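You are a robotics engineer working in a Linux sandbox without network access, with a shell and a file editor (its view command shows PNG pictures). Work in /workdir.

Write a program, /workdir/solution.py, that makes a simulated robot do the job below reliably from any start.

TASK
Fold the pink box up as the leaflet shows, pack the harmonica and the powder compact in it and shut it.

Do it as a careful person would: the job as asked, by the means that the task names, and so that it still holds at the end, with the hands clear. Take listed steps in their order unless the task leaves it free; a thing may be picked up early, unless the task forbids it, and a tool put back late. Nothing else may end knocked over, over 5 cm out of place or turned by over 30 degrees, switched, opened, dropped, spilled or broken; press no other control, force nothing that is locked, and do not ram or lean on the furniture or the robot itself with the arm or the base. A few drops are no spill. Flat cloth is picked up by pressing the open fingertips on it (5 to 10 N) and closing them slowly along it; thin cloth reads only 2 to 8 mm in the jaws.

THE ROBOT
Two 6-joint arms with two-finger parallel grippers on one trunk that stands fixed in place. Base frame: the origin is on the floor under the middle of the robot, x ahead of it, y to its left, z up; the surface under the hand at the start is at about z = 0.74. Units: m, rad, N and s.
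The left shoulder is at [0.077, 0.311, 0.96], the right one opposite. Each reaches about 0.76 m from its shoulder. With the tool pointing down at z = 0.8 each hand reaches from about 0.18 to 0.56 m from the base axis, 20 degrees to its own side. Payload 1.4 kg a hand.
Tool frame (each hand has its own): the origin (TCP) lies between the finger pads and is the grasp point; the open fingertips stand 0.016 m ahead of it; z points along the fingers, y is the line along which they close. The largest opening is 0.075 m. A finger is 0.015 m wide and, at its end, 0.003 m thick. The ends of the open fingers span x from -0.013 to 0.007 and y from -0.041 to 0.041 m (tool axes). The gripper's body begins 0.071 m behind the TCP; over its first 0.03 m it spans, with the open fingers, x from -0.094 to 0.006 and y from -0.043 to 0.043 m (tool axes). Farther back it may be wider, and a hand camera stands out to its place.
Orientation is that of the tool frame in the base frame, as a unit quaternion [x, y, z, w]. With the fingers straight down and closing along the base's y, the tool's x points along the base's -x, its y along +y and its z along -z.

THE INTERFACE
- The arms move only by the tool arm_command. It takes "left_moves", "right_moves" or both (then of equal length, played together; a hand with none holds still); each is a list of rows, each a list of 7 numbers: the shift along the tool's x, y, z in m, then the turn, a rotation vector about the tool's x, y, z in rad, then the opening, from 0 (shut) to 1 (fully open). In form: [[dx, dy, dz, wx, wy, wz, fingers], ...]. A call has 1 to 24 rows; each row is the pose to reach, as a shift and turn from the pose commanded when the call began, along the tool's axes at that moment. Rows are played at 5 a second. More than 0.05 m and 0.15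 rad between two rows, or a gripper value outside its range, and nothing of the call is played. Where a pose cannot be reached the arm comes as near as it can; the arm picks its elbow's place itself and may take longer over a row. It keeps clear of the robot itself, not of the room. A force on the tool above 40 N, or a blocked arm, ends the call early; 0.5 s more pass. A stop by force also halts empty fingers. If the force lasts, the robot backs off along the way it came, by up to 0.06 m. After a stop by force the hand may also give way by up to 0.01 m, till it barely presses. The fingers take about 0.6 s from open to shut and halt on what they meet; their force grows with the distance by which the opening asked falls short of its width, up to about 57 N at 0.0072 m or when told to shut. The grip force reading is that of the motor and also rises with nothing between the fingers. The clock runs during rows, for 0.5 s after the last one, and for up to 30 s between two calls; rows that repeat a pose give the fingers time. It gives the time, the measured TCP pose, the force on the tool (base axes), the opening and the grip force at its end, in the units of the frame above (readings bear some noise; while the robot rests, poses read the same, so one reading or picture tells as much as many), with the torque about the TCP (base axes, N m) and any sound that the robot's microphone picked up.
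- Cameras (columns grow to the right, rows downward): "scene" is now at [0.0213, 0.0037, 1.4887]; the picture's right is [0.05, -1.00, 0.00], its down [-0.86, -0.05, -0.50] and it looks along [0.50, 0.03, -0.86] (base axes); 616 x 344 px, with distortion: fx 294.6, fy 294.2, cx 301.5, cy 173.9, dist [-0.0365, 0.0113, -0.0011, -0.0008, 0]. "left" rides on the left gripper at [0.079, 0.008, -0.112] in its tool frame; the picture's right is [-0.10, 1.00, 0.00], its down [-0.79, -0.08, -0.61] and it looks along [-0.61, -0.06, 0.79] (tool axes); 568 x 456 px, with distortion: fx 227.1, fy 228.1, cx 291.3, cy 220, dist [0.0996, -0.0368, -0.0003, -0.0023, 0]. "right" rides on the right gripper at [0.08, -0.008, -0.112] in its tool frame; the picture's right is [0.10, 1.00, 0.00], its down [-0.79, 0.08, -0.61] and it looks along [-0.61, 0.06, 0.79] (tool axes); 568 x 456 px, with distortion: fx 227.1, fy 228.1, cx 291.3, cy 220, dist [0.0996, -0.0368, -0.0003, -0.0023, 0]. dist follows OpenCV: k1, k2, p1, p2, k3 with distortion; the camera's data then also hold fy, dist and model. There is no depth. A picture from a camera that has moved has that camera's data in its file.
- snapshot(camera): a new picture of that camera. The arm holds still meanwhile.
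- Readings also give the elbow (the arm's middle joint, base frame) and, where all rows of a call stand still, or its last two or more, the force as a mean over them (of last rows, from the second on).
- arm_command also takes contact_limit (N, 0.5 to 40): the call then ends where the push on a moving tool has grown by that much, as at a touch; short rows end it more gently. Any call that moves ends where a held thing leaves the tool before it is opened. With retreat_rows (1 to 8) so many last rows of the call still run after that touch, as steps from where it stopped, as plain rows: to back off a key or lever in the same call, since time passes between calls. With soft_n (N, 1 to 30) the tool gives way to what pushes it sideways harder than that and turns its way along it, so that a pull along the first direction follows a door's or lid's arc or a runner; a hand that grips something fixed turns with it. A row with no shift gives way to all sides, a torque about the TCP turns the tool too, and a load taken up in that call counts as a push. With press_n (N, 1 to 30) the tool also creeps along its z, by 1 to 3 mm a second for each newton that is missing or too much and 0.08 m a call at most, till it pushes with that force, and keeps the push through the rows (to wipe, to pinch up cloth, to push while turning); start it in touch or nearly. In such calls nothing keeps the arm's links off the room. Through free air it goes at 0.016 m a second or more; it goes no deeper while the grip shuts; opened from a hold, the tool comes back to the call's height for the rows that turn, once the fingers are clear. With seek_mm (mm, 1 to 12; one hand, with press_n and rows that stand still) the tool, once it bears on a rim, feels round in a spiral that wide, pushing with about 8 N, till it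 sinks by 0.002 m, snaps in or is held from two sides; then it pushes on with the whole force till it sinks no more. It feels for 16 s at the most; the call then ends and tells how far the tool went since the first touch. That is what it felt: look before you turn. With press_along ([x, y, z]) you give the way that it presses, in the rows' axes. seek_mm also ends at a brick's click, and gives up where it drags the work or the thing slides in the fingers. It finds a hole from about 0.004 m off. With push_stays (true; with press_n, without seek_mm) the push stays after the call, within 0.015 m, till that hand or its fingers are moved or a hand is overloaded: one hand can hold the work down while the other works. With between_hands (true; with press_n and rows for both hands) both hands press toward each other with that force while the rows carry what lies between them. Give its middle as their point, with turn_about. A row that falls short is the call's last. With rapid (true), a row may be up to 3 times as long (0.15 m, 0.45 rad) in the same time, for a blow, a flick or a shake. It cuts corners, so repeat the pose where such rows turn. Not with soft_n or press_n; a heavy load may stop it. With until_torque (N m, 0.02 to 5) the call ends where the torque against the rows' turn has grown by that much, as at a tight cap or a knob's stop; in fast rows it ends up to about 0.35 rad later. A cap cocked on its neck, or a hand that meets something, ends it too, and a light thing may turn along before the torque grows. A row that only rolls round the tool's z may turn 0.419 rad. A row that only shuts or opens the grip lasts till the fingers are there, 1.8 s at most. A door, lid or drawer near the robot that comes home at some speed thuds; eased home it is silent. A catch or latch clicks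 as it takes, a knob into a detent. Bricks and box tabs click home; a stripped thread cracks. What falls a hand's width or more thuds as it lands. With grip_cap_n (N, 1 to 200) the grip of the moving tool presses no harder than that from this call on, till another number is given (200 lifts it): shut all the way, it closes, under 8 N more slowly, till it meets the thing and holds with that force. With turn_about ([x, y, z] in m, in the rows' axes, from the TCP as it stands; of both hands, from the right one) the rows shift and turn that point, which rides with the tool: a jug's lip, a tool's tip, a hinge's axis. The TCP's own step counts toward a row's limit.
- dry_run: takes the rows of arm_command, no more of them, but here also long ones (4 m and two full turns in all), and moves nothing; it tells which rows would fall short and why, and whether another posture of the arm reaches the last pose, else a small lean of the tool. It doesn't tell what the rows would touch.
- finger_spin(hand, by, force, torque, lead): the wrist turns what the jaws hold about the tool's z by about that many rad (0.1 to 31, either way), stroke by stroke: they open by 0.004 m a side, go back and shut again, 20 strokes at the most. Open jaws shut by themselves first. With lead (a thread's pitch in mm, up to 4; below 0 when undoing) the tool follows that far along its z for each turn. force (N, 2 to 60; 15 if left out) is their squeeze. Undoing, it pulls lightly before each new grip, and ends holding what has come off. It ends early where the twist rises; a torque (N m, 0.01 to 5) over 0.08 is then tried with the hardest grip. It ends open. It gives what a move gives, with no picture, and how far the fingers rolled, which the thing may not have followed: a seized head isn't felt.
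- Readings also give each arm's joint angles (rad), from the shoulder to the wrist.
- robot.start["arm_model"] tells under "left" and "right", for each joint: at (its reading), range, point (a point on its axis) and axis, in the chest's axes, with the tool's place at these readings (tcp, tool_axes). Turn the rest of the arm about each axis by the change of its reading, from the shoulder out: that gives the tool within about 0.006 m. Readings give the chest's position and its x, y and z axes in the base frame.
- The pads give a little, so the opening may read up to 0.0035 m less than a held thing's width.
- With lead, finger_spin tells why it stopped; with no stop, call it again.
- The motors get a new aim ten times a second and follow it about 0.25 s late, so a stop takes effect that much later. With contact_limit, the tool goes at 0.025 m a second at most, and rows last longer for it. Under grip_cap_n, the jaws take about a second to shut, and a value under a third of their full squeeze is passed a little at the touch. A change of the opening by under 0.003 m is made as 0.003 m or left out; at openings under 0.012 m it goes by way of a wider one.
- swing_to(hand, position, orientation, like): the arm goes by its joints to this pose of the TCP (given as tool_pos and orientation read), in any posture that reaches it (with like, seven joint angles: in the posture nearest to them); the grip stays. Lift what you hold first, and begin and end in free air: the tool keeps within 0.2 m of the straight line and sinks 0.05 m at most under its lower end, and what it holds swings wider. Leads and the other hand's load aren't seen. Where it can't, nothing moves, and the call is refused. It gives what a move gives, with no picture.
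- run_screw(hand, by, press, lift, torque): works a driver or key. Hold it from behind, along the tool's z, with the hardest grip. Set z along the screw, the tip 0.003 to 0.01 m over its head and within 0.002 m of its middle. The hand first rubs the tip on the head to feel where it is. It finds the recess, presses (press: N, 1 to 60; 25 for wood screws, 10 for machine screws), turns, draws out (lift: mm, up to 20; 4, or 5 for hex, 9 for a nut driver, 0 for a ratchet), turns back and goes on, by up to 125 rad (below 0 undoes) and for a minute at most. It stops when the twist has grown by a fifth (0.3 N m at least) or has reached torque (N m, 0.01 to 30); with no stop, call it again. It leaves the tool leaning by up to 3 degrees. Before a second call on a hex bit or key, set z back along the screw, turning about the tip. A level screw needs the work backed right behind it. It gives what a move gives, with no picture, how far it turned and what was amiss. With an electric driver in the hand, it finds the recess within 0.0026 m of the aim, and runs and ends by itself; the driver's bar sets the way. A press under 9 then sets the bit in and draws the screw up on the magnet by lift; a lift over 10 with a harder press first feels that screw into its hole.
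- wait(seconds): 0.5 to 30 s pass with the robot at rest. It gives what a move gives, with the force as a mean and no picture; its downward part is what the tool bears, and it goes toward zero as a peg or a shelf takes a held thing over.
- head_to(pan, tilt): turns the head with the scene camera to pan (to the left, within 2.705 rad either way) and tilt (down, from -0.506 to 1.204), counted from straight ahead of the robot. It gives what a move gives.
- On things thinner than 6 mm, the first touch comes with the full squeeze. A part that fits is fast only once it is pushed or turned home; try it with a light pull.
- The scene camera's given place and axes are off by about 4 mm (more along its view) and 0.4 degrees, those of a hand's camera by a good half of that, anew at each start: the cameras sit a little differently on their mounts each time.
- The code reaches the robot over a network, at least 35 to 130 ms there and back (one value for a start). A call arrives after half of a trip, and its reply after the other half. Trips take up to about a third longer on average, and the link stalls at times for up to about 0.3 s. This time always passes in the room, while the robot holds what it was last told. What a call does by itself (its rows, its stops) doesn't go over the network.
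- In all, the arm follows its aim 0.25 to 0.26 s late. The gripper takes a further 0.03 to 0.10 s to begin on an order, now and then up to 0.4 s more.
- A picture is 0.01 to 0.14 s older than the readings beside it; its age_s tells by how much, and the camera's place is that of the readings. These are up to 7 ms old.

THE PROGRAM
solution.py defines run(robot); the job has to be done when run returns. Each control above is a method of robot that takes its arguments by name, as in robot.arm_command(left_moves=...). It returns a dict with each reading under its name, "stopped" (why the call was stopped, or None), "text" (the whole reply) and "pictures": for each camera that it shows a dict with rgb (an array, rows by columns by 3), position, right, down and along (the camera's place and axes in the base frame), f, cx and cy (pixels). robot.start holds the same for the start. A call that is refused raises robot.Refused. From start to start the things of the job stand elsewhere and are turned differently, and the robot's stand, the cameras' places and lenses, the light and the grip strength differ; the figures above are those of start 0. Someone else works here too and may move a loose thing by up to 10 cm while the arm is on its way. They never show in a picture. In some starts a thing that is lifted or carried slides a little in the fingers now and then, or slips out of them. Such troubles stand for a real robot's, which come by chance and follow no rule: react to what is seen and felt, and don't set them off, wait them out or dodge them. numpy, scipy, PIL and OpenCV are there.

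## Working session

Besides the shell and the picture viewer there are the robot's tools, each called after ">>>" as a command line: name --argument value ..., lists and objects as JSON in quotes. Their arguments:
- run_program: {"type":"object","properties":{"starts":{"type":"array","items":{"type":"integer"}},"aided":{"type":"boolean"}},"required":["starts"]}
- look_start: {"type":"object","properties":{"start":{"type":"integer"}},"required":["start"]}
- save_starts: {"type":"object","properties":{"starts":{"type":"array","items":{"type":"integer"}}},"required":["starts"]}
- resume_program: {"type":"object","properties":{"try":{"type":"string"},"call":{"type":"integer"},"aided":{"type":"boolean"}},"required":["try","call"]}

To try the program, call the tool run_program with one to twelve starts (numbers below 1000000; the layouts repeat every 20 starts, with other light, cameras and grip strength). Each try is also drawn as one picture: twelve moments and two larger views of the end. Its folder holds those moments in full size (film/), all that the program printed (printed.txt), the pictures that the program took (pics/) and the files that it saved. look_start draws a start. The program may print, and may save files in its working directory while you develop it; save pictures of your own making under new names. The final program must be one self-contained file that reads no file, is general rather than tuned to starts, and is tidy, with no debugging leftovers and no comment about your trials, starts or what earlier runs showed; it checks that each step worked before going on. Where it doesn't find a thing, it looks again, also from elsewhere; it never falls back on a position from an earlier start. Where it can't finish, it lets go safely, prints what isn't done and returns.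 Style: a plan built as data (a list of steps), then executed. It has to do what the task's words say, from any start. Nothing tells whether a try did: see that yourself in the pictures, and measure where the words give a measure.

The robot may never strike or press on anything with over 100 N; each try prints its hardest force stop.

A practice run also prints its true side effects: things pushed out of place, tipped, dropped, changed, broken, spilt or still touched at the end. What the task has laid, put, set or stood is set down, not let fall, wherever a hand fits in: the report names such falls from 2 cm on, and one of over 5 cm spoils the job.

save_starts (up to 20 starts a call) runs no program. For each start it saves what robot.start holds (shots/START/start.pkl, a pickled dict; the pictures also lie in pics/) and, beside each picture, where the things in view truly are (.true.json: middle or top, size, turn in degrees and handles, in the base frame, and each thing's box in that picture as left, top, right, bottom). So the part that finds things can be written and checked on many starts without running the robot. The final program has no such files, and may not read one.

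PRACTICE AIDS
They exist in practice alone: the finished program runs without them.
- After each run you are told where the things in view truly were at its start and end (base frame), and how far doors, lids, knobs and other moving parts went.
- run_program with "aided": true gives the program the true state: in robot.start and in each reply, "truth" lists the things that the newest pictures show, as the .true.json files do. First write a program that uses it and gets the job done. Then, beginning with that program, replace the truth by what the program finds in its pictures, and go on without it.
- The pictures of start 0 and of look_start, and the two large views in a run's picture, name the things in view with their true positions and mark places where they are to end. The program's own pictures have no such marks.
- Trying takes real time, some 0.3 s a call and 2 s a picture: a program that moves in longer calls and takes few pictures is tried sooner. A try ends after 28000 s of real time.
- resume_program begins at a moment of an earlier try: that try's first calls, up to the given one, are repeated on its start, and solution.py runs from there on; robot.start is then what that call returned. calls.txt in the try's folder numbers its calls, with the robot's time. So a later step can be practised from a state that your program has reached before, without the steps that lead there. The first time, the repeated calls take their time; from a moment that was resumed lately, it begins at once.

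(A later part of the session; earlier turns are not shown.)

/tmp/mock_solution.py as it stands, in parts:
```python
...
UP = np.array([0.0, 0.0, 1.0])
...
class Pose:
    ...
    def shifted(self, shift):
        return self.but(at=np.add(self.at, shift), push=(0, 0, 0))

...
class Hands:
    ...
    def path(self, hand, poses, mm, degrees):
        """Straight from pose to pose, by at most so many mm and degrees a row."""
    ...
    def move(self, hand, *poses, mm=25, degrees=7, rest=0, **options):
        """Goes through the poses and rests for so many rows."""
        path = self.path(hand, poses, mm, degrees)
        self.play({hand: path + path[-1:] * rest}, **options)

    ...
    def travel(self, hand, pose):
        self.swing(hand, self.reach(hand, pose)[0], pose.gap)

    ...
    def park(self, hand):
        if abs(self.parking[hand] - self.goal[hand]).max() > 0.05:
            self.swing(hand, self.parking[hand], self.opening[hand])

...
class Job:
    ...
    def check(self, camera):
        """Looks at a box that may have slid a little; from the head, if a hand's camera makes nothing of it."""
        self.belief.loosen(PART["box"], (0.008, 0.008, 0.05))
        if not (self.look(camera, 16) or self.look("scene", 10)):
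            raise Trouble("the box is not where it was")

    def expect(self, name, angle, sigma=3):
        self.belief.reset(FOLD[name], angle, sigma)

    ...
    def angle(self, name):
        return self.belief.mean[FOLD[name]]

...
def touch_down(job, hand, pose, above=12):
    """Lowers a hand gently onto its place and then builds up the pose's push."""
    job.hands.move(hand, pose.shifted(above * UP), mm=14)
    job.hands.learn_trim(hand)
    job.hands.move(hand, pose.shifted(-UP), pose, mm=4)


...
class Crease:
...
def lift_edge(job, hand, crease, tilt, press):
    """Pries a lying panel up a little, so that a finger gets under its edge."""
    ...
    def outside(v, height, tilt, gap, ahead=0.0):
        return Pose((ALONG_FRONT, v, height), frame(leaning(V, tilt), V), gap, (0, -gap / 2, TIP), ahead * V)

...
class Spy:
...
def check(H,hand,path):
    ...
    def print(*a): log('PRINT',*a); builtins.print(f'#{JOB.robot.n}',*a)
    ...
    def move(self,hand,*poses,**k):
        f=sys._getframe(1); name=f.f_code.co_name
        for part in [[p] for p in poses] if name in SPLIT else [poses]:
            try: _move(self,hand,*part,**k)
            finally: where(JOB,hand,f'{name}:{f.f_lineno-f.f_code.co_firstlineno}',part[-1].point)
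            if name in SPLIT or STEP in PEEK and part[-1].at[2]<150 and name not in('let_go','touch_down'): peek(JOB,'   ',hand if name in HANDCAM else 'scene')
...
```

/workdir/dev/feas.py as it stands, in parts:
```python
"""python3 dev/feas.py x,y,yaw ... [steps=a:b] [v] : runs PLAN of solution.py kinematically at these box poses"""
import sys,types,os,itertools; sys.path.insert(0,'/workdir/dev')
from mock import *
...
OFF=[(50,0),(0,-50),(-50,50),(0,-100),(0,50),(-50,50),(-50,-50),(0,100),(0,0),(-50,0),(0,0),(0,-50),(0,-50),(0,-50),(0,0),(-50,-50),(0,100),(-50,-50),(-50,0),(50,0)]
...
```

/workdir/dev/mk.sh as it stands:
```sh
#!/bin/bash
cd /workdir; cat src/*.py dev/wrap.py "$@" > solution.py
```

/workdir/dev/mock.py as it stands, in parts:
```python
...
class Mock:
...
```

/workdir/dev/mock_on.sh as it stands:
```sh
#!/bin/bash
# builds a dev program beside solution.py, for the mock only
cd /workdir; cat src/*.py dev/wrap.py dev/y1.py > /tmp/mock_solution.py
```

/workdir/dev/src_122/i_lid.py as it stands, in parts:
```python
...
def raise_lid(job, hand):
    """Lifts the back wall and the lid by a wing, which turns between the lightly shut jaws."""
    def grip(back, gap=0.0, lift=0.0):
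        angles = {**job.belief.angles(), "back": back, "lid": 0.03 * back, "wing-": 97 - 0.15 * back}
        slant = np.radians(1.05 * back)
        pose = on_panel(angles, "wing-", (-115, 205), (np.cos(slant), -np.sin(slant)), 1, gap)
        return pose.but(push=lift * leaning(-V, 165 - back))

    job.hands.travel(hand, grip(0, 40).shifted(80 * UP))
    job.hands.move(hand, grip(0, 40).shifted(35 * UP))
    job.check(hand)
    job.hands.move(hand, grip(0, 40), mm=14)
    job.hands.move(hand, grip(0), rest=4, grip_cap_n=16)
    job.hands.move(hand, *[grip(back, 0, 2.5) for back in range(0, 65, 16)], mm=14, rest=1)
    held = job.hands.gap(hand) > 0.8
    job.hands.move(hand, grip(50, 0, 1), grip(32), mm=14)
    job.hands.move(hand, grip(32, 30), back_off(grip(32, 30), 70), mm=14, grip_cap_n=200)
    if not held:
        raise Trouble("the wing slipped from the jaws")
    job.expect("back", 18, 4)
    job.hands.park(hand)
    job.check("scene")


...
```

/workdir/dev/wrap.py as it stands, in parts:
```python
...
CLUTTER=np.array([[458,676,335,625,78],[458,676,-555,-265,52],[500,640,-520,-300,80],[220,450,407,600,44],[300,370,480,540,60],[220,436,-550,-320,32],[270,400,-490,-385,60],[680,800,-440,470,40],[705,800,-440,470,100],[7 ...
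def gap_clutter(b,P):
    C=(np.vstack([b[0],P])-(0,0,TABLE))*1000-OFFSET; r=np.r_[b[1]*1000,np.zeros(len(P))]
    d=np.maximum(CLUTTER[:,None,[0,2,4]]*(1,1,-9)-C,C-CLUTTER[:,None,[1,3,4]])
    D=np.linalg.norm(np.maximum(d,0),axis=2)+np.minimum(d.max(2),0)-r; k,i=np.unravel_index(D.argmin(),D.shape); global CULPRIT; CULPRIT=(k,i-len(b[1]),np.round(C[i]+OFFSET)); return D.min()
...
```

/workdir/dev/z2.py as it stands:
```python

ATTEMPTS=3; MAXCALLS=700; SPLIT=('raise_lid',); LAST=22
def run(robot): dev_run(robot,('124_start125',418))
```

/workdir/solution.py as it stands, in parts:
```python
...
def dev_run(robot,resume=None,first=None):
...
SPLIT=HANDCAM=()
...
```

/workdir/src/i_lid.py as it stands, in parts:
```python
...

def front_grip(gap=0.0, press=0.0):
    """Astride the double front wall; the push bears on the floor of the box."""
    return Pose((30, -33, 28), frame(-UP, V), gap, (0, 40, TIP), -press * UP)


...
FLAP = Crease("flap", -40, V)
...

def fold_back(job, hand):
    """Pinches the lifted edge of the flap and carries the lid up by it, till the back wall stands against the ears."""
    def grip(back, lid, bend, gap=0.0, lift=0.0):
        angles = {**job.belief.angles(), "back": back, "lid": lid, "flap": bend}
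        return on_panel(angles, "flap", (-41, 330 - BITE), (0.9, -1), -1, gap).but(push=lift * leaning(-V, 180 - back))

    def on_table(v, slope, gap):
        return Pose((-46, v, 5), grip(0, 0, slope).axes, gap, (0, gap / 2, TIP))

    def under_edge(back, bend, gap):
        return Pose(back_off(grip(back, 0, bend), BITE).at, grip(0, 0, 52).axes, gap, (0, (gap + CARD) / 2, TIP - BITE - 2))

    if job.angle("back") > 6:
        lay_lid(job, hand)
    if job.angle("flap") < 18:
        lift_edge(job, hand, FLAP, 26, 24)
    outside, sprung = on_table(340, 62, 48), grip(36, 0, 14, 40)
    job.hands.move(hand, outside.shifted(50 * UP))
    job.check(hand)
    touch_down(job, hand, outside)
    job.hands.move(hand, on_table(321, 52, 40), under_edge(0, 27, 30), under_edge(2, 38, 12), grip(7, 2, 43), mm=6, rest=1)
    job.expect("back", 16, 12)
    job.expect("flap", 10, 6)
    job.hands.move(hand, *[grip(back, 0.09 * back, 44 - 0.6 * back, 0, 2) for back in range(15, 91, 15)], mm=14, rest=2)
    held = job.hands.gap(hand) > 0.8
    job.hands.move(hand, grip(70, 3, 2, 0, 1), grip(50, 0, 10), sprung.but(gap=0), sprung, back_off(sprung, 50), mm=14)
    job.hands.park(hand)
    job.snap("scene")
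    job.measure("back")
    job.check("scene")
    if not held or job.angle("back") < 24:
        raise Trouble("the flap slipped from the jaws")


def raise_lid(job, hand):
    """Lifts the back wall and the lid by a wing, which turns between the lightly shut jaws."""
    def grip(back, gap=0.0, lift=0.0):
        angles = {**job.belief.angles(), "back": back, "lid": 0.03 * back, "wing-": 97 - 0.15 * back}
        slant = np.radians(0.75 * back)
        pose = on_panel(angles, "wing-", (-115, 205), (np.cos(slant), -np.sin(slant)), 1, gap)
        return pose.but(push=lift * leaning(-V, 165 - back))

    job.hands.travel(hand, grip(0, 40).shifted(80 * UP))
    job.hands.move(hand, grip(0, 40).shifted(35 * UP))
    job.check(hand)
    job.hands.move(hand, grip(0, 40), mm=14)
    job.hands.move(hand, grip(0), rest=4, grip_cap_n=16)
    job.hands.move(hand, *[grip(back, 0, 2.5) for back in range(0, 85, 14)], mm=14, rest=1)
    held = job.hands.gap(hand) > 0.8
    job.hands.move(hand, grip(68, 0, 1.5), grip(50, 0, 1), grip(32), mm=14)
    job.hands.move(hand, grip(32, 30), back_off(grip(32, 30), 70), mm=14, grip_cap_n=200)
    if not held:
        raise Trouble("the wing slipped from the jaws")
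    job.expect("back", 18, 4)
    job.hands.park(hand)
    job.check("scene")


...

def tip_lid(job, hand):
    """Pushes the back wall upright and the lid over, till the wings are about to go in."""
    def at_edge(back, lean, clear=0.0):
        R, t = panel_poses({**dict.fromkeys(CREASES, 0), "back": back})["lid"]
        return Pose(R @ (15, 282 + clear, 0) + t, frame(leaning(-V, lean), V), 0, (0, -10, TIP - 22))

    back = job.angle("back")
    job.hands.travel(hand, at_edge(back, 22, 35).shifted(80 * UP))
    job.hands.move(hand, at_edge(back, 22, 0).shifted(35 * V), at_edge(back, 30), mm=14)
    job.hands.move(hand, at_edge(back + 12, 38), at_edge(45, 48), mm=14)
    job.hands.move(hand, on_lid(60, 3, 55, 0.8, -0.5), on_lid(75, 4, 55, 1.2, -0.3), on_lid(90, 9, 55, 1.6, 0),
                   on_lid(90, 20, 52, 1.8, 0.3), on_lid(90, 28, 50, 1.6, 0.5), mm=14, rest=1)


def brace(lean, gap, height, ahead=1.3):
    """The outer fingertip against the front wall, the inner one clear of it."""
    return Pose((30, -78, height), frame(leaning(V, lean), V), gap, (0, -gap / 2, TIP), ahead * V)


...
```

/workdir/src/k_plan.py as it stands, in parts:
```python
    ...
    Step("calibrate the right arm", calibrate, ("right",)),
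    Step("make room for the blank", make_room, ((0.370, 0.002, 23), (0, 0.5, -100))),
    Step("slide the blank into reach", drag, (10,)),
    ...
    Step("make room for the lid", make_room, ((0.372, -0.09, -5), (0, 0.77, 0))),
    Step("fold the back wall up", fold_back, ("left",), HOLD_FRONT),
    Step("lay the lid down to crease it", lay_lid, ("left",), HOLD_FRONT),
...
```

```bash
cd /workdir && python - <<'EOF'
p='src/i_lid.py'; s=open(p).read()
def rep(a,b):
    global s
    assert s.count(a)==1,a
    s=s.replace(a,b)
rep("slant = np.radians(0.75 * back)","slant = np.radians(1.05 * back)")
rep("for back in range(0, 85, 14)], mm=14, rest=1)","for back in range(0, 65, 16)], mm=14, rest=1)")
rep("job.hands.move(hand, grip(68, 0, 1.5), grip(50, 0, 1), grip(32), mm=14)","job.hands.move(hand, grip(50, 0, 1), grip(32), mm=14)")
rep('job.expect("back", 18, 4)','job.expect("back", 9, 3)')
rep('''    back = job.angle("back")
    job.hands.travel(hand, at_edge(back, 22, 35).shifted(80 * UP))
    job.hands.move(hand, at_edge(back, 22, 0).shifted(35 * V), at_edge(back, 30), mm=14)
    job.hands.move(hand, at_edge(back + 12, 38), at_edge(45, 48), mm=14)
''','''    back = max(job.angle("back"), 8)
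    job.hands.travel(hand, at_edge(back, 22, 35).shifted(80 * UP))
    job.hands.move(hand, at_edge(back, 22, 0).shifted(30 * V), at_edge(back, 36), mm=10)
    job.hands.move(hand, at_edge(back + 10, 39), at_edge(45, 48), mm=14)
''')
rep('def fold_back(job, hand):','def fold_back(job, hand, flap):')
rep('''    if job.angle("flap") < 18:
        lift_edge(job, hand, FLAP, 26, 24)
''','''    if job.angle("flap") < 28:
        lift_edge(job, hand, flap, 26, 24)
''')
rep('''    job.hands.move(hand, outside.shifted(50 * UP))
    job.check(hand)
    touch_down(job, hand, outside)
    job.hands.move(hand, on_table(321''','''    job.hands.travel(hand, outside.shifted(100 * UP))
    job.hands.move(hand, outside.shifted(50 * UP))
    job.check(hand)
    touch_down(job, hand, outside)
    job.hands.move(hand, on_table(321''')
rep('job.angle("back") < 24:','job.angle("back") < 12:')
open(p,'w').write(s)
p='src/k_plan.py'; s=open(p).read()
rep('fold_back, ("left",)','fold_back, ("left", FLAP)')
open(p,'w').write(s)
EOF
dev/mock_on.sh; cd dev; cat > /tmp/t4.py <<'EOF'
import sys; sys.path.insert(0,'/workdir/dev')
from feas import *
G['MAXCALLS']=1e9; G['Belief'].likeliest_fold=lambda *a:33
old=open('/workdir/dev/src_122/i_lid.py').read(); old=old[old.index('def tip_lid'):old.index('def brace')].replace('tip_lid','old_tip'); exec(old,G)
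_g=G['gap_clutter']
for balls in (True,False):
 G['gap_clutter']=_g if balls else lambda b,P:_g((b[0][:0],b[1][:0]),P)
 for f,back in (('old_tip',17),('tip_lid',8),('tip_lid',24),('fold_back',0)):
    out=[]
    for n in (6,2,3,7,9):
        M=Mock(n,G); job=G['JOB']=G['Job'](G['Spy'](M)); G['OFFSET'][:2]=OFF[n]
        G['make_room'](job,*G['PLAN'][16].arguments); job.belief.mean[:3]=job.work_place; job.belief.mean[G['FOLD']['back']]=back
        for h in('left','right'): job.hands.park(h)
        job.hands.travel('right',G['front_grip']()); G['WORST'].clear()
        G[f](job,'left',*([G['FLAP']] if f=='fold_back' else [])); W=G['WORST']; out.append(f"{n}:c{W['clutter']} s{W['stand']} t{W['table']} h{W['high']} m{W['miss']} l{W['limit']}")
    print(balls,f,back,' | '.join(out),G['WHY']['clutter'],flush=True)
EOF
OMP_NUM_THREADS=1 python /tmp/t4.py
```

```text
True old_tip 17 6:c13 s159 t48 h0 m0 l132 | 2:c34 s159 t48 h0 m0 l123 | 3:c11 s159 t48 h0 m0 l135 | 7:c50 s159 t48 h0 m0 l115 | 9:c23 s159 t48 h0 m0 l128 l at[ 15. 310.  36.] z[ -0. -37. -93.] g0 box0 [  6.  43. -55.] [414. 313.  86.]
True tip_lid 8 6:c0 s157 t16 h0 m0 l137 | 2:c22 s157 t16 h0 m0 l129 | 3:c-2 s157 t16 h0 m0 l140 | 7:c32 s157 t16 h0 m0 l124 | 9:c12 s157 t16 h0 m0 l133 l at[ 15. 311.   4.] z[ -0. -37. -93.] g0 box0 -20 [436. 318.  76.]
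True tip_lid 24 6:c39 s163 t71 h0 m0 l124 | 2:c56 s163 t71 h0 m0 l115 | 3:c38 s163 t71 h0 m0 l127 | 7:c74 s163 t71 h0 m0 l109 | 9:c47 s163 t71 h0 m0 l120 l at[ 15. 296.  59.] z[ -0. -37. -93.] g0 box0 [  6.  43. -55.] [413. 299. 109.]
True fold_back 0 6:c19 s24 t11 h0 m0 l102 | 2:c21 s24 t11 h0 m0 l102 | 3:c15 s24 t11 h0 m0 l102 | 7:c59 s24 t11 h0 m0 l101 | 9:c20 s24 t11 h0 m0 l102 l at[-46. 305.  17.] z[ 67. -46. -59.] g40 box0 [-94.  23. -42.] [391. 328.  87.]
False old_tip 17 6:c13 s159 t48 h0 m0 l132 | 2:c34 s159 t48 h0 m0 l123 | 3:c11 s159 t48 h0 m0 l135 | 7:c54 s159 t48 h0 m0 l115 | 9:c23 s159 t48 h0 m0 l128 l at[ 15. 310.  36.] z[ -0. -37. -93.] g0 box0 [  6.  43. -55.] [414. 313.  86.]
False tip_lid 8 6:c4 s157 t16 h0 m0 l137 | 2:c22 s157 t16 h0 m0 l129 | 3:c2 s157 t16 h0 m0 l140 | 7:c39 s157 t16 h0 m0 l124 | 9:c13 s157 t16 h0 m0 l133 l at[ 15. 293.   4.] z[  0. -48. -87.] g0 box0 [   6.   43. -100.] [415. 324.  85.]
False tip_lid 24 6:c39 s163 t71 h0 m0 l124 | 2:c56 s163 t71 h0 m0 l115 | 3:c38 s163 t71 h0 m0 l127 | 7:c74 s163 t71 h0 m0 l109 | 9:c47 s163 t71 h0 m0 l120 l at[ 15. 296.  59.] z[ -0. -37. -93.] g0 box0 [  6.  43. -55.] [413. 299. 109.]
False fold_back 0 6:c19 s24 t11 h0 m0 l102 | 2:c21 s24 t11 h0 m0 l102 | 3:c32 s24 t11 h0 m0 l102 | 7:c70 s24 t11 h0 m0 l101 | 9:c20 s24 t11 h0 m0 l102 l at[-46. 305.  17.] z[ 67. -46. -59.] g40 box0 [-94.  23. -42.] [391. 328.  87.]
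```

```bash
cd /workdir && python - <<'EOF'
p='src/i_lid.py'; s=open(p).read()
a="job.hands.move(hand, at_edge(back, 22, 0).shifted(30 * V), at_edge(back, 36), mm=10)\n    job.hands.move(hand, at_edge(back + 10, 39), at_edge(45, 48), mm=14)"
assert a in s
s=s.replace(a,"job.hands.move(hand, at_edge(back + 5, 22, 24), at_edge(back, 26, 8), at_edge(back, 34, -1), mm=10)\n    job.hands.move(hand, at_edge(back + 10, 39, -1), at_edge(45, 48), mm=14)")
open(p,'w').write(s)
EOF
dev/mock_on.sh; cd dev; sed -i "s/for balls in (True,False)/for balls in (True,)/; s/,('fold_back',0))/)/" /tmp/t4.py; OMP_NUM_THREADS=1 python /tmp/t4.py
```

```text
True old_tip 17 6:c13 s159 t48 h0 m0 l132 | 2:c34 s159 t48 h0 m0 l123 | 3:c11 s159 t48 h0 m0 l135 | 7:c50 s159 t48 h0 m0 l115 | 9:c23 s159 t48 h0 m0 l128 l at[ 15. 310.  36.] z[ -0. -37. -93.] g0 box0 [  6.  43. -55.] [414. 313.  86.]
True tip_lid 8 6:c11 s157 t16 h0 m0 l137 | 2:c33 s157 t16 h0 m0 l129 | 3:c8 s157 t16 h0 m0 l140 | 7:c39 s157 t16 h0 m0 l124 | 9:c22 s157 t16 h0 m0 l133 l at[ 15. 281.   5.] z[  0. -50. -87.] g0 box0 [   6.   43. -100.] [414. 314.  84.]
True tip_lid 24 6:c51 s163 t71 h0 m0 l124 | 2:c70 s163 t71 h0 m0 l115 | 3:c49 s163 t71 h0 m0 l127 | 7:c84 s163 t71 h0 m0 l109 | 9:c60 s163 t71 h0 m0 l120 l at[ 15. 260.  59.] z[  0. -56. -83.] g0 box0 -20 [433. 280. 114.]
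```

```bash
cd /workdir && cat > dev/z3.py <<'EOF'

ATTEMPTS=4; MAXCALLS=800; SPLIT=('tip_lid',)
def run(robot): dev_run(robot)
EOF
dev/mk.sh dev/z3.py; python -c "import ast;ast.parse(open('solution.py').read())"
```

```text
(no output)
```

>>> run_program --starts '[700,702,703,705,706,707,709,711,715,716,717,718]' --aided true

```text
start 700: the program ran to its end; ended at 755 s after 464 calls; force stops 0; side effects: none; picture: runs/126_start700/film.png
truly, at the start (base frame, m): pink box middle [0.389, -0.023, 0.741], turned 36.0 degrees; harmonica middle [0.61, 0.224, 0.749], turned -73.0 degrees; pink box inside top [0.388, -0.022, 0.743], turned 36.0 degrees; powder compact middle [0.628, -0.155, 0.748], turned -79.0 degrees; cedar ring middle [0.385, 0.505, 0.79], turned -81.0 degrees; cedar block middle [0.345, -0.435, 0.779], turned -73.0 degrees; folded orange t-shirt middle [0.386, 0.51, 0.771], turned -89.0 degrees; brush middle [0.42, -0.435, 0.784], turned -88.0 degrees; folded red t-shirt middle [0.385, 0.502, 0.75], turned -91.0 degrees; folded grey shorts middle [0.386, -0.432, 0.763], turned -89.0 degrees; folded black shorts middle [0.373, -0.442, 0.747], turned -91.0 degrees; blue shorts middle [0.621, 0.48, 0.775], its own corners (two of the hem, then the upper outer ends) [[0.572, 0.496, 0.745], [0.614, 0.38, 0.745], [0.655, 0.428, 0.745], [0.652, 0.473, 0.745]], the middle of its top edge [0.715, 0.509, 0.749], 26% lying open; tub middle [0.617, 0.48, 0.777], turned -90.0 degrees; green t-shirt middle [0.62, -0.401, 0.776], its own corners (two of the hem, then the upper outer ends) [[0.541, -0.405, 0.745], [0.613, -0.397, 0.745], [0.669, -0.499, 0.745], [0.565, -0.324, 0.745]], the middle of its top edge [0.704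, -0.424, 0.749], 21% lying open; white tray middle [0.617, -0.41, 0.765], turned -90.0 degrees; pink box right lid wing middle [0.345, 0.206, 0.741], turned to 0.0 degrees (shut 90.0, open 0.0)
truly, at the end (base frame, m): pink box middle [0.369, -0.069, 0.741], turned -5.0 degrees; harmonica middle [0.367, -0.04, 0.752], turned -5.0 degrees; cedar block middle [0.345, -0.435, 0.779], turned -73.0 degrees; brush middle [0.42, -0.435, 0.784], turned -88.0 degrees; folded grey shorts middle [0.386, -0.432, 0.763], turned -89.0 degrees; cedar ring middle [0.385, 0.505, 0.79], turned -81.0 degrees; folded black shorts middle [0.373, -0.442, 0.747], turned -91.0 degrees; folded orange t-shirt middle [0.386, 0.51, 0.771], turned -89.0 degrees; folded red t-shirt middle [0.385, 0.502, 0.75], turned -91.0 degrees; pink box wall top middle [0.363, -0.142, 0.801], turned to 86.0 degrees (shut 90.0, open 0.0); pink box left front ear middle [0.311, -0.137, 0.771], turned to 89.6 degrees (shut 90.0, open 0.0); pink box front wall middle [0.363, -0.145, 0.771], turned to 89.5 degrees (shut 90.0, open 0.0); pink box inner wall middle [0.363, -0.138, 0.772], turned to 93.3 degrees (shut 90.0, open 0.0); pink box lid flap middle [0.364, -0.134, 0.776], turned to 87.7 degrees (shut 90.0, open 0.0); pink box lid middle [0.37, -0.062, 0.8], turned to 92.1 degrees (shut 90.0, open 0.0); pink box left lid wing middle [0.293, -0.058, 0.778], turned to 91.6 degrees (shut 90.0, open 0.0)
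truly, parts that move: pink box right lid wing turns from 90 (shut) to 0 (open) degrees: 0 at the start, 0 to 172 on the way, 97.3 at the end; pink box left front ear turns from 90 (shut) to 0 (open) degrees: -0 at the start, -32.1 to 162.3 on the way, 89.6 at the end; pink box left side turns from 90 (shut) to 0 (open) degrees: 0 at the start, 0 to 150.4 on the way, 89.7 at the end; pink box inner wall turns from 90 (shut) to 0 (open) degrees: -0 at the start, -0 to 105.6 on the way, 93.3 at the end; pink box lid flap turns from 90 (shut) to 0 (open) degrees: 0 at the start, -7.5 to 139.7 on the way, 87.7 at the end; pink box lid turns from 90 (shut) to 0 (open) degrees: -0 at the start, -9.3 to 92.2 on the way, 92.1 at the end; pink box right back ear turns from 90 (shut) to 0 (open) degrees: 0 at the start, -33.4 to 172 on the way, 89.5 at the end; pink box back wall turns from 90 (shut) to 0 (open) degrees: -0 at the start, -1.5 to 90.5 on the way, 87.9 at the end
#463 reached the end 463

start 702: the program ran to its end; ended at 892 s after 515 calls; force stops 1, the hardest at 40 N; side effects: none; picture: runs/126_start702/film.png
truly, at the start (base frame, m): pink box middle [0.351, 0.049, 0.741], turned 17.0 degrees; harmonica middle [0.492, 0.267, 0.749], turned 100.0 degrees; pink box inside top [0.35, 0.051, 0.743], turned 17.0 degrees; powder compact middle [0.555, -0.122, 0.748], turned -64.0 degrees; brush middle [0.32, -0.385, 0.784], turned -88.0 degrees; cedar block middle [0.245, -0.385, 0.779], turned -73.0 degrees; pink box right lid wing middle [0.382, 0.28, 0.741], turned to 0.0 degrees (shut 90.0, open 0.0); folded grey shorts middle [0.286, -0.382, 0.763], turned -89.0 degrees; pink box lid middle [0.289, 0.247, 0.741], turned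 to 0.0 degrees (shut 90.0, open 0.0); folded black shorts middle [0.273, -0.392, 0.747], turned -91.0 degrees; pink box right back ear middle [0.426, 0.181, 0.741], turned to 0.0 degrees (shut 90.0, open 0.0); pink box back wall middle [0.319, 0.151, 0.741], turned to -0.0 degrees (shut 90.0, open 0.0); pink box lid flap middle [0.26, 0.339, 0.741], turned to 0.0 degrees (shut 90.0, open 0.0); pink box left lid wing middle [0.193, 0.221, 0.741], turned to 0.0 degrees (shut 90.0, open 0.0); pink box right side middle [0.457, 0.083, 0.741], turned to -0.0 degrees (shut 90.0, open 0.0); pink box left back ear middle [0.214, 0.114, 0.741], turned to 0.0 degrees (shut 90.0, open 0.0)
truly, at the end (base frame, m): pink box middle [0.381, -0.021, 0.741], turned -6.0 degrees; harmonica middle [0.381, 0.008, 0.752], turned 174.0 degrees; brush middle [0.32, -0.385, 0.784], turned -88.0 degrees; cedar block middle [0.245, -0.385, 0.779], turned -73.0 degrees; folded grey shorts middle [0.286, -0.382, 0.763], turned -89.0 degrees; folded black shorts middle [0.273, -0.392, 0.747], turned -91.0 degrees; cedar ring middle [0.285, 0.555, 0.79], turned -81.0 degrees; folded orange t-shirt middle [0.286, 0.56, 0.771], turned -89.0 degrees; green t-shirt middle [0.52, -0.351, 0.776], its own corners (two of the hem, then the upper outer ends) [[0.441, -0.355, 0.745], [0.513, -0.347, 0.745], [0.569, -0.449, 0.745], [0.465, -0.274, 0.745]], the middle of its top edge [0.604, -0.374, 0.749], 21% lying open; folded red t-shirt middle [0.285, 0.552, 0.75], turned -91.0 degrees; white tray middle [0.517, -0.36, 0.765], turned -90.0 degrees; pink box wall top middle [0.373, -0.094, 0.8], turned to 91.4 degrees (shut 90.0, open 0.0); pink box left front ear middle [0.321, -0.088, 0.771], turned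 to 89.6 degrees (shut 90.0, open 0.0); pink box front wall middle [0.372, -0.097, 0.771], turned to 89.5 degrees (shut 90.0, open 0.0); pink box inner wall middle [0.373, -0.09, 0.771], turned to 87.9 degrees (shut 90.0, open 0.0); pink box lid flap middle [0.374, -0.085, 0.776], turned to 87.8 degrees (shut 90.0, open 0.0)
truly, parts that move: pink box right lid wing turns from 90 (shut) to 0 (open) degrees: 0 at the start, 0 to 172 on the way, 97.9 at the end; pink box lid turns from 90 (shut) to 0 (open) degrees: 0 at the start, -5.9 to 93.6 on the way, 92.1 at the end; pink box right back ear turns from 90 (shut) to 0 (open) degrees: 0 at the start, -33.5 to 172.1 on the way, 89.5 at the end; pink box back wall turns from 90 (shut) to 0 (open) degrees: -0 at the start, -1.5 to 90.5 on the way, 87.9 at the end; pink box lid flap turns from 90 (shut) to 0 (open) degrees: 0 at the start, -8 to 141.2 on the way, 87.8 at the end; pink box left lid wing turns from 90 (shut) to 0 (open) degrees: 0 at the start, 0 to 172 on the way, 92.6 at the end; pink box right side turns from 90 (shut) to 0 (open) degrees: -0 at the start, -0 to 150.6 on the way, 89.6 at the end; pink box left back ear turns from 90 (shut) to 0 (open) degrees: 0 at the start, -35.6 to 172.1 on the way, 90.3 at the end
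#323 Trouble while trying to fold the near wing: the left arm's move ended early: stopped in row 5 (left hand): the force on the tool passed its limit at 40 N (the readings are from after the stop); the commanded pose is now the measured one
#514 reached the end 514

start 703: the program ran to its end; ended at 819 s after 472 calls; force stops 0; side effects: none; picture: runs/126_start703/film.png
truly, at the start (base frame, m): pink box middle [0.347, -0.032, 0.741], turned -8.0 degrees; harmonica middle [0.588, 0.159, 0.749], turned -125.0 degrees; pink box inside top [0.347, -0.031, 0.743], turned -8.0 degrees; powder compact middle [0.582, -0.267, 0.748], turned -119.0 degrees; cedar ring middle [0.335, 0.405, 0.79], turned -81.0 degrees; folded orange t-shirt middle [0.336, 0.41, 0.771], turned -89.0 degrees; folded red t-shirt middle [0.335, 0.402, 0.75], turned -91.0 degrees; cedar block middle [0.295, -0.535, 0.779], turned -73.0 degrees; brush middle [0.37, -0.535, 0.784], turned -88.0 degrees; folded grey shorts middle [0.336, -0.532, 0.763], turned -89.0 degrees; folded black shorts middle [0.323, -0.542, 0.747], turned -91.0 degrees; pink box lid flap middle [0.389, 0.268, 0.741], turned to 0.0 degrees (shut 90.0, open 0.0); pink box left lid wing middle [0.278, 0.19, 0.741], turned to 0.0 degrees (shut 90.0, open 0.0); blue shorts middle [0.571, 0.38, 0.775], its own corners (two of the hem, then the upper outer ends) [[0.522, 0.396, 0.745], [0.564, 0.28, 0.745], [0.605, 0.328, 0.745], [0.602, 0.373, 0.745]], the middle of its top edge [0.665, 0.409, 0.749], 26% lying open; tub middle [0.567, 0.38, 0.777], turned -90.0 degrees; pink box lid middle [0.376, 0.173, 0.741], turned to 0.0 degrees (shut 90.0, open 0.0)
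truly, at the end (base frame, m): pink box middle [0.377, -0.141, 0.741], turned -3.0 degrees; harmonica middle [0.379, -0.114, 0.752], turned 176.0 degrees; pink box inside top [0.377, -0.139, 0.743], turned -3.0 degrees; powder compact middle [0.374, -0.167, 0.751], turned -12.0 degrees; cedar ring middle [0.335, 0.405, 0.79], turned -81.0 degrees; folded orange t-shirt middle [0.336, 0.41, 0.771], turned -89.0 degrees; folded red t-shirt middle [0.335, 0.402, 0.75], turned -91.0 degrees; pink box wall top middle [0.373, -0.214, 0.801], turned to 89.9 degrees (shut 90.0, open 0.0); pink box left front ear middle [0.321, -0.211, 0.771], turned to 89.6 degrees (shut 90.0, open 0.0); pink box front wall middle [0.372, -0.217, 0.771], turned to 89.5 degrees (shut 90.0, open 0.0); pink box lid flap middle [0.373, -0.206, 0.775], turned to 87.6 degrees (shut 90.0, open 0.0); cedar block middle [0.295, -0.535, 0.779], turned -73.0 degrees; pink box inner wall middle [0.373, -0.21, 0.771], turned to 89.4 degrees (shut 90.0, open 0.0); brush middle [0.37, -0.535, 0.784], turned -88.0 degrees; folded grey shorts middle [0.336, -0.532, 0.763], turned -89.0 degrees; folded black shorts middle [0.323, -0.542, 0.747], turned -91.0 degrees
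truly, parts that move: pink box lid flap turns from 90 (shut) to 0 (open) degrees: 0 at the start, -10.5 to 142.8 on the way, 87.6 at the end; pink box left lid wing turns from 90 (shut) to 0 (open) degrees: 0 at the start, 0 to 172 on the way, 91.6 at the end; pink box lid turns from 90 (shut) to 0 (open) degrees: 0 at the start, -8.6 to 92.8 on the way, 92.2 at the end; pink box inner wall turns from 90 (shut) to 0 (open) degrees: -0 at the start, -0 to 108.6 on the way, 89.4 at the end; pink box wall top turns from 90 (shut) to 0 (open) degrees: -0 at the start, -0.4 to 97.9 on the way, 89.9 at the end; pink box front wall turns from 90 (shut) to 0 (open) degrees: -0 at the start, -0.8 to 90.5 on the way, 89.5 at the end; pink box back wall turns from 90 (shut) to 0 (open) degrees: -0 at the start, -1 to 90.5 on the way, 87.9 at the end; pink box left back ear turns from 90 (shut) to 0 (open) degrees: 0 at the start, -35.3 to 172 on the way, 90.4 at the end
#471 reached the end 471

start 705: the program ran to its end; ended at 859 s after 518 calls; force stops 0; side effects: none; picture: runs/126_start705/film.png
truly, at the start (base frame, m): pink box middle [0.324, -0.017, 0.741], turned 27.0 degrees; harmonica middle [0.487, 0.274, 0.749], turned -79.0 degrees; pink box inside top [0.323, -0.015, 0.743], turned 27.0 degrees; powder compact middle [0.518, -0.156, 0.748], turned -71.0 degrees; cedar ring middle [0.285, 0.555, 0.79], turned -81.0 degrees; brush middle [0.32, -0.385, 0.784], turned -88.0 degrees; cedar block middle [0.245, -0.385, 0.779], turned -73.0 degrees; folded orange t-shirt middle [0.286, 0.56, 0.771], turned -89.0 degrees; folded grey shorts middle [0.286, -0.382, 0.763], turned -89.0 degrees; folded red t-shirt middle [0.285,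 0.552, 0.75], turned -91.0 degrees; folded black shorts middle [0.273, -0.392, 0.747], turned -91.0 degrees; pink box lid flap middle [0.186, 0.254, 0.741], turned to 0.0 degrees (shut 90.0, open 0.0); green t-shirt middle [0.52, -0.351, 0.776], its own corners (two of the hem, then the upper outer ends) [[0.441, -0.355, 0.745], [0.513, -0.347, 0.745], [0.569, -0.449, 0.745], [0.465, -0.274, 0.745]], the middle of its top edge [0.604, -0.374, 0.749], 21% lying open; blue shorts middle [0.521, 0.53, 0.775], its own corners (two of the hem, then the upper outer ends) [[0.472, 0.546, 0.745], [0.514, 0.43, 0.745], [0.555, 0.478, 0.745], [0.552, 0.523, 0.745]], the middle of its top edge [0.615, 0.559, 0.749], 26% lying open; tub middle [0.517, 0.53, 0.777], turned -90.0 degrees; white tray middle [0.517, -0.36, 0.765], turned -90.0 degrees
truly, at the end (base frame, m): pink box middle [0.368, -0.023, 0.741], turned -4.0 degrees; harmonica middle [0.367, 0.006, 0.752], turned -4.0 degrees; powder compact middle [0.363, -0.049, 0.751], turned 75.0 degrees; brush middle [0.32, -0.385, 0.784], turned -88.0 degrees; cedar block middle [0.245, -0.385, 0.779], turned -73.0 degrees; folded grey shorts middle [0.286, -0.382, 0.763], turned -89.0 degrees; folded black shorts middle [0.273, -0.392, 0.747], turned -91.0 degrees; cedar ring middle [0.285, 0.555, 0.79], turned -81.0 degrees; folded orange t-shirt middle [0.286, 0.56, 0.771], turned -89.0 degrees; green t-shirt middle [0.52, -0.351, 0.776], its own corners (two of the hem, then the upper outer ends) [[0.441, -0.355, 0.745], [0.513, -0.347, 0.745], [0.569, -0.449, 0.745], [0.465, -0.274, 0.745]], the middle of its top edge [0.604, -0.374, 0.749], 21% lying open; folded red t-shirt middle [0.285, 0.552, 0.75], turned -91.0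 degrees; white tray middle [0.517, -0.36, 0.765], turned -90.0 degrees; pink box wall top middle [0.362, -0.096, 0.8], turned to 91.0 degrees (shut 90.0, open 0.0); pink box front wall middle [0.362, -0.099, 0.771], turned to 89.5 degrees (shut 90.0, open 0.0); pink box left front ear middle [0.31, -0.092, 0.771], turned to 89.6 degrees (shut 90.0, open 0.0); pink box inner wall middle [0.363, -0.092, 0.771], turned to 88.3 degrees (shut 90.0, open 0.0)
truly, parts that move: pink box lid flap turns from 90 (shut) to 0 (open) degrees: 0 at the start, -6.3 to 135.2 on the way, 87.4 at the end; pink box left front ear turns from 90 (shut) to 0 (open) degrees: -0 at the start, -30.4 to 161.7 on the way, 89.6 at the end; pink box inner wall turns from 90 (shut) to 0 (open) degrees: -0 at the start, -0 to 102 on the way, 88.3 at the end; pink box right lid wing turns from 90 (shut) to 0 (open) degrees: 0 at the start, 0 to 172 on the way, 97.4 at the end; pink box lid turns from 90 (shut) to 0 (open) degrees: -0 at the start, -6.8 to 93.8 on the way, 92.5 at the end; pink box back wall turns from 90 (shut) to 0 (open) degrees: -0 at the start, -4 to 90.4 on the way, 87.9 at the end; pink box right back ear turns from 90 (shut) to 0 (open) degrees: 0 at the start, -29.5 to 172 on the way, 89.5 at the end; pink box right side turns from 90 (shut) to 0 (open) degrees: -0 at the start, -0 to 149.6 on the way, 89.7 at the end
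#429 Trouble while trying to pack the harmonica: the harmonica is not in the jaws
#517 reached the end 517

start 706: the program ran to its end; ended at 1150 s after 680 calls; force stops 2, the hardest at 40 N; side effects: none; picture: runs/126_start706/film.png
truly, at the start (base frame, m): pink box middle [0.325, -0.097, 0.741], turned 26.0 degrees; harmonica middle [0.525, 0.135, 0.749], turned 163.0 degrees; pink box inside top [0.324, -0.096, 0.743], turned 26.0 degrees; powder compact middle [0.547, -0.206, 0.748], turned -85.0 degrees; cedar ring middle [0.285, 0.455, 0.79], turned -81.0 degrees; folded orange t-shirt middle [0.286, 0.46, 0.771], turned -89.0 degrees; pink box left front ear middle [0.271, -0.239, 0.741], turned to -0.0 degrees (shut 90.0, open 0.0); folded red t-shirt middle [0.285, 0.452, 0.75], turned -91.0 degrees; pink box wall top middle [0.387, -0.222, 0.741], turned to -0.0 degrees (shut 90.0, open 0.0); pink box front wall middle [0.372, -0.192, 0.741], turned to -0.0 degrees (shut 90.0, open 0.0); pink box inner wall middle [0.402, -0.251, 0.741], turned to -0.0 degrees (shut 90.0, open 0.0); blue shorts middle [0.521, 0.43, 0.775], its own corners (two of the hem, then the upper outer ends) [[0.472, 0.446, 0.745], [0.514, 0.33, 0.745], [0.555, 0.378, 0.745], [0.552, 0.423, 0.745]], the middle of its top edge [0.615, 0.459, 0.749], 26% lying open; pink box left side middle [0.226, -0.147, 0.741], turned to -0.0 degrees (shut 90.0, open 0.0); tub middle [0.517, 0.43, 0.777], turned -90.0 degrees; pink box right front ear middle [0.47, -0.14, 0.741], turned to -0.0 degrees (shut 90.0, open 0.0); brush middle [0.32, -0.485, 0.784], turned -88.0 degrees
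truly, at the end (base frame, m): pink box middle [0.373, -0.1, 0.741], turned -6.0 degrees; harmonica middle [0.372, -0.07, 0.756], turned 175.0 degrees; pink box inside top [0.373, -0.099, 0.743], turned -6.0 degrees; powder compact middle [0.368, -0.127, 0.751], turned 100.0 degrees; cedar ring middle [0.285, 0.455, 0.79], turned -81.0 degrees; folded orange t-shirt middle [0.286, 0.46, 0.771], turned -89.0 degrees; brush middle [0.32, -0.485, 0.784], turned -88.0 degrees; cedar block middle [0.245, -0.485, 0.779], turned -73.0 degrees; folded grey shorts middle [0.286, -0.482, 0.763], turned -89.0 degrees; folded red t-shirt middle [0.285, 0.452, 0.75], turned -91.0 degrees; folded black shorts middle [0.273, -0.492, 0.747], turned -91.0 degrees; pink box wall top middle [0.366, -0.174, 0.801], turned to 81.7 degrees (shut 90.0, open 0.0); pink box left front ear middle [0.314, -0.168, 0.771], turned to 89.6 degrees (shut 90.0, open 0.0); pink box front wall middle [0.366, -0.177, 0.771], turned to 89.6 degrees (shut 90.0, open 0.0); pink box inner wall middle [0.366, -0.17, 0.772], turned to 97.5 degrees (shut 90.0, open 0.0); pink box lid flap middle [0.367, -0.165, 0.775], turned to 87.7 degrees (shut 90.0, open 0.0)
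truly, parts that move: pink box left front ear turns from 90 (shut) to 0 (open) degrees: -0 at the start, -34.2 to 161.8 on the way, 89.6 at the end; pink box wall top turns from 90 (shut) to 0 (open) degrees: -0 at the start, -0.5 to 97.2 on the way, 81.7 at the end; pink box front wall turns from 90 (shut) to 0 (open) degrees: -0 at the start, -0.6 to 90.6 on the way, 89.6 at the end; pink box inner wall turns from 90 (shut) to 0 (open) degrees: -0 at the start, -0 to 110.4 on the way, 97.5 at the end; pink box left side turns from 90 (shut) to 0 (open) degrees: -0 at the start, -0 to 150.9 on the way, 89.7 at the end; pink box right front ear turns from 90 (shut) to 0 (open) degrees: -0 at the start, -36.6 to 156.3 on the way, 89.9 at the end; pink box right back ear turns from 90 (shut) to 0 (open) degrees: 0 at the start, -36.9 to 172.1 on the way, 89.5 at the end; pink box back wall turns from 90 (shut) to 0 (open) degrees: -0 at the start, -1.1 to 90.5 on the way, 87.9 at the end
#168 Trouble while trying to lift the inner wall's edge: the right arm's move ended early: stopped in row 8 (right hand): the force on the tool passed its limit at 40 N (the readings are from after the stop); the commanded pose is now the measured one
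#301 Trouble while trying to press the tabs home: the tabs do not click home
#379 Trouble while trying to fold the back wall up: the left arm's move ended early: stopped in row 5 (left hand): the force on the tool passed its limit at 40 N (the readings are from after the stop); the commanded pose is now the measured one
#428 Trouble while trying to fold the back wall up: the flap panel does not come off the table
#602 Trouble while trying to pack the harmonica: the harmonica is not to be seen
#611 Trouble while trying to pack the harmonica: the harmonica is not to be seen
#679 reached the end 679

start 707: the program ran to its end; ended at 841 s after 502 calls; force stops 0; side effects: none; picture: runs/126_start707/film.png
truly, at the start (base frame, m): pink box middle [0.341, 0.164, 0.741], turned 8.0 degrees; harmonica middle [0.581, 0.31, 0.749], turned -76.0 degrees; pink box inside top [0.341, 0.165, 0.743], turned 8.0 degrees; powder compact middle [0.593, -0.073, 0.748], turned -75.0 degrees; cedar block middle [0.295, -0.335, 0.779], turned -73.0 degrees; brush middle [0.37, -0.335, 0.784], turned -88.0 degrees; folded grey shorts middle [0.336, -0.332, 0.763], turned -89.0 degrees; folded black shorts middle [0.323, -0.342, 0.747], turned -91.0 degrees; cedar ring middle [0.335, 0.605, 0.79], turned -81.0 degrees; folded orange t-shirt middle [0.336, 0.61, 0.771], turned -89.0 degrees; pink box lid flap middle [0.3, 0.465, 0.741], turned to 0.0 degrees (shut 90.0, open 0.0); folded red t-shirt middle [0.335, 0.602, 0.75], turned -91.0 degrees; pink box left lid wing middle [0.214, 0.359, 0.741], turned to 0.0 degrees (shut 90.0, open 0.0); pink box lid middle [0.313, 0.369, 0.741], turned to 0.0 degrees (shut 90.0, open 0.0); green t-shirt middle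 [0.57, -0.301, 0.776], its own corners (two of the hem, then the upper outer ends) [[0.491, -0.305, 0.745], [0.563, -0.297, 0.745], [0.619, -0.399, 0.745], [0.515, -0.224, 0.745]], the middle of its top edge [0.654, -0.324, 0.749], 21% lying open; white tray middle [0.567, -0.31, 0.765], turned -90.0 degrees
truly, at the end (base frame, m): pink box middle [0.371, 0.015, 0.741], turned -3.0 degrees; harmonica middle [0.368, 0.041, 0.752], turned -2.0 degrees; cedar block middle [0.295, -0.335, 0.779], turned -73.0 degrees; brush middle [0.37, -0.335, 0.784], turned -88.0 degrees; folded grey shorts middle [0.336, -0.332, 0.763], turned -89.0 degrees; folded black shorts middle [0.323, -0.342, 0.747], turned -91.0 degrees; cedar ring middle [0.335, 0.605, 0.79], turned -81.0 degrees; folded orange t-shirt middle [0.336, 0.61, 0.771], turned -89.0 degrees; folded red t-shirt middle [0.335, 0.602, 0.75], turned -91.0 degrees; pink box left back ear middle [0.323, 0.091, 0.771], turned to 89.8 degrees (shut 90.0, open 0.0); green t-shirt middle [0.57, -0.301, 0.776], its own corners (two of the hem, then the upper outer ends) [[0.491, -0.305, 0.745], [0.563, -0.297, 0.745], [0.619, -0.399, 0.745], [0.515, -0.224, 0.745]], the middle of its top edge [0.654, -0.324, 0.749], 21% lying open; pink box back wall middle [0.376, 0.092, 0.771], turned to 87.9 degrees (shut 90.0, open 0.0); pink box wall top middle [0.367, -0.059, 0.801], turned to 85.8 degrees (shut 90.0, open 0.0); white tray middle [0.567, -0.31, 0.765], turned -90.0 degrees; pink box right back ear middle [0.428, 0.085, 0.771], turned to 89.5 degrees (shut 90.0, open 0.0); pink box left front ear middle [0.314, -0.055, 0.771], turned to 89.6 degrees (shut 90.0, open 0.0)
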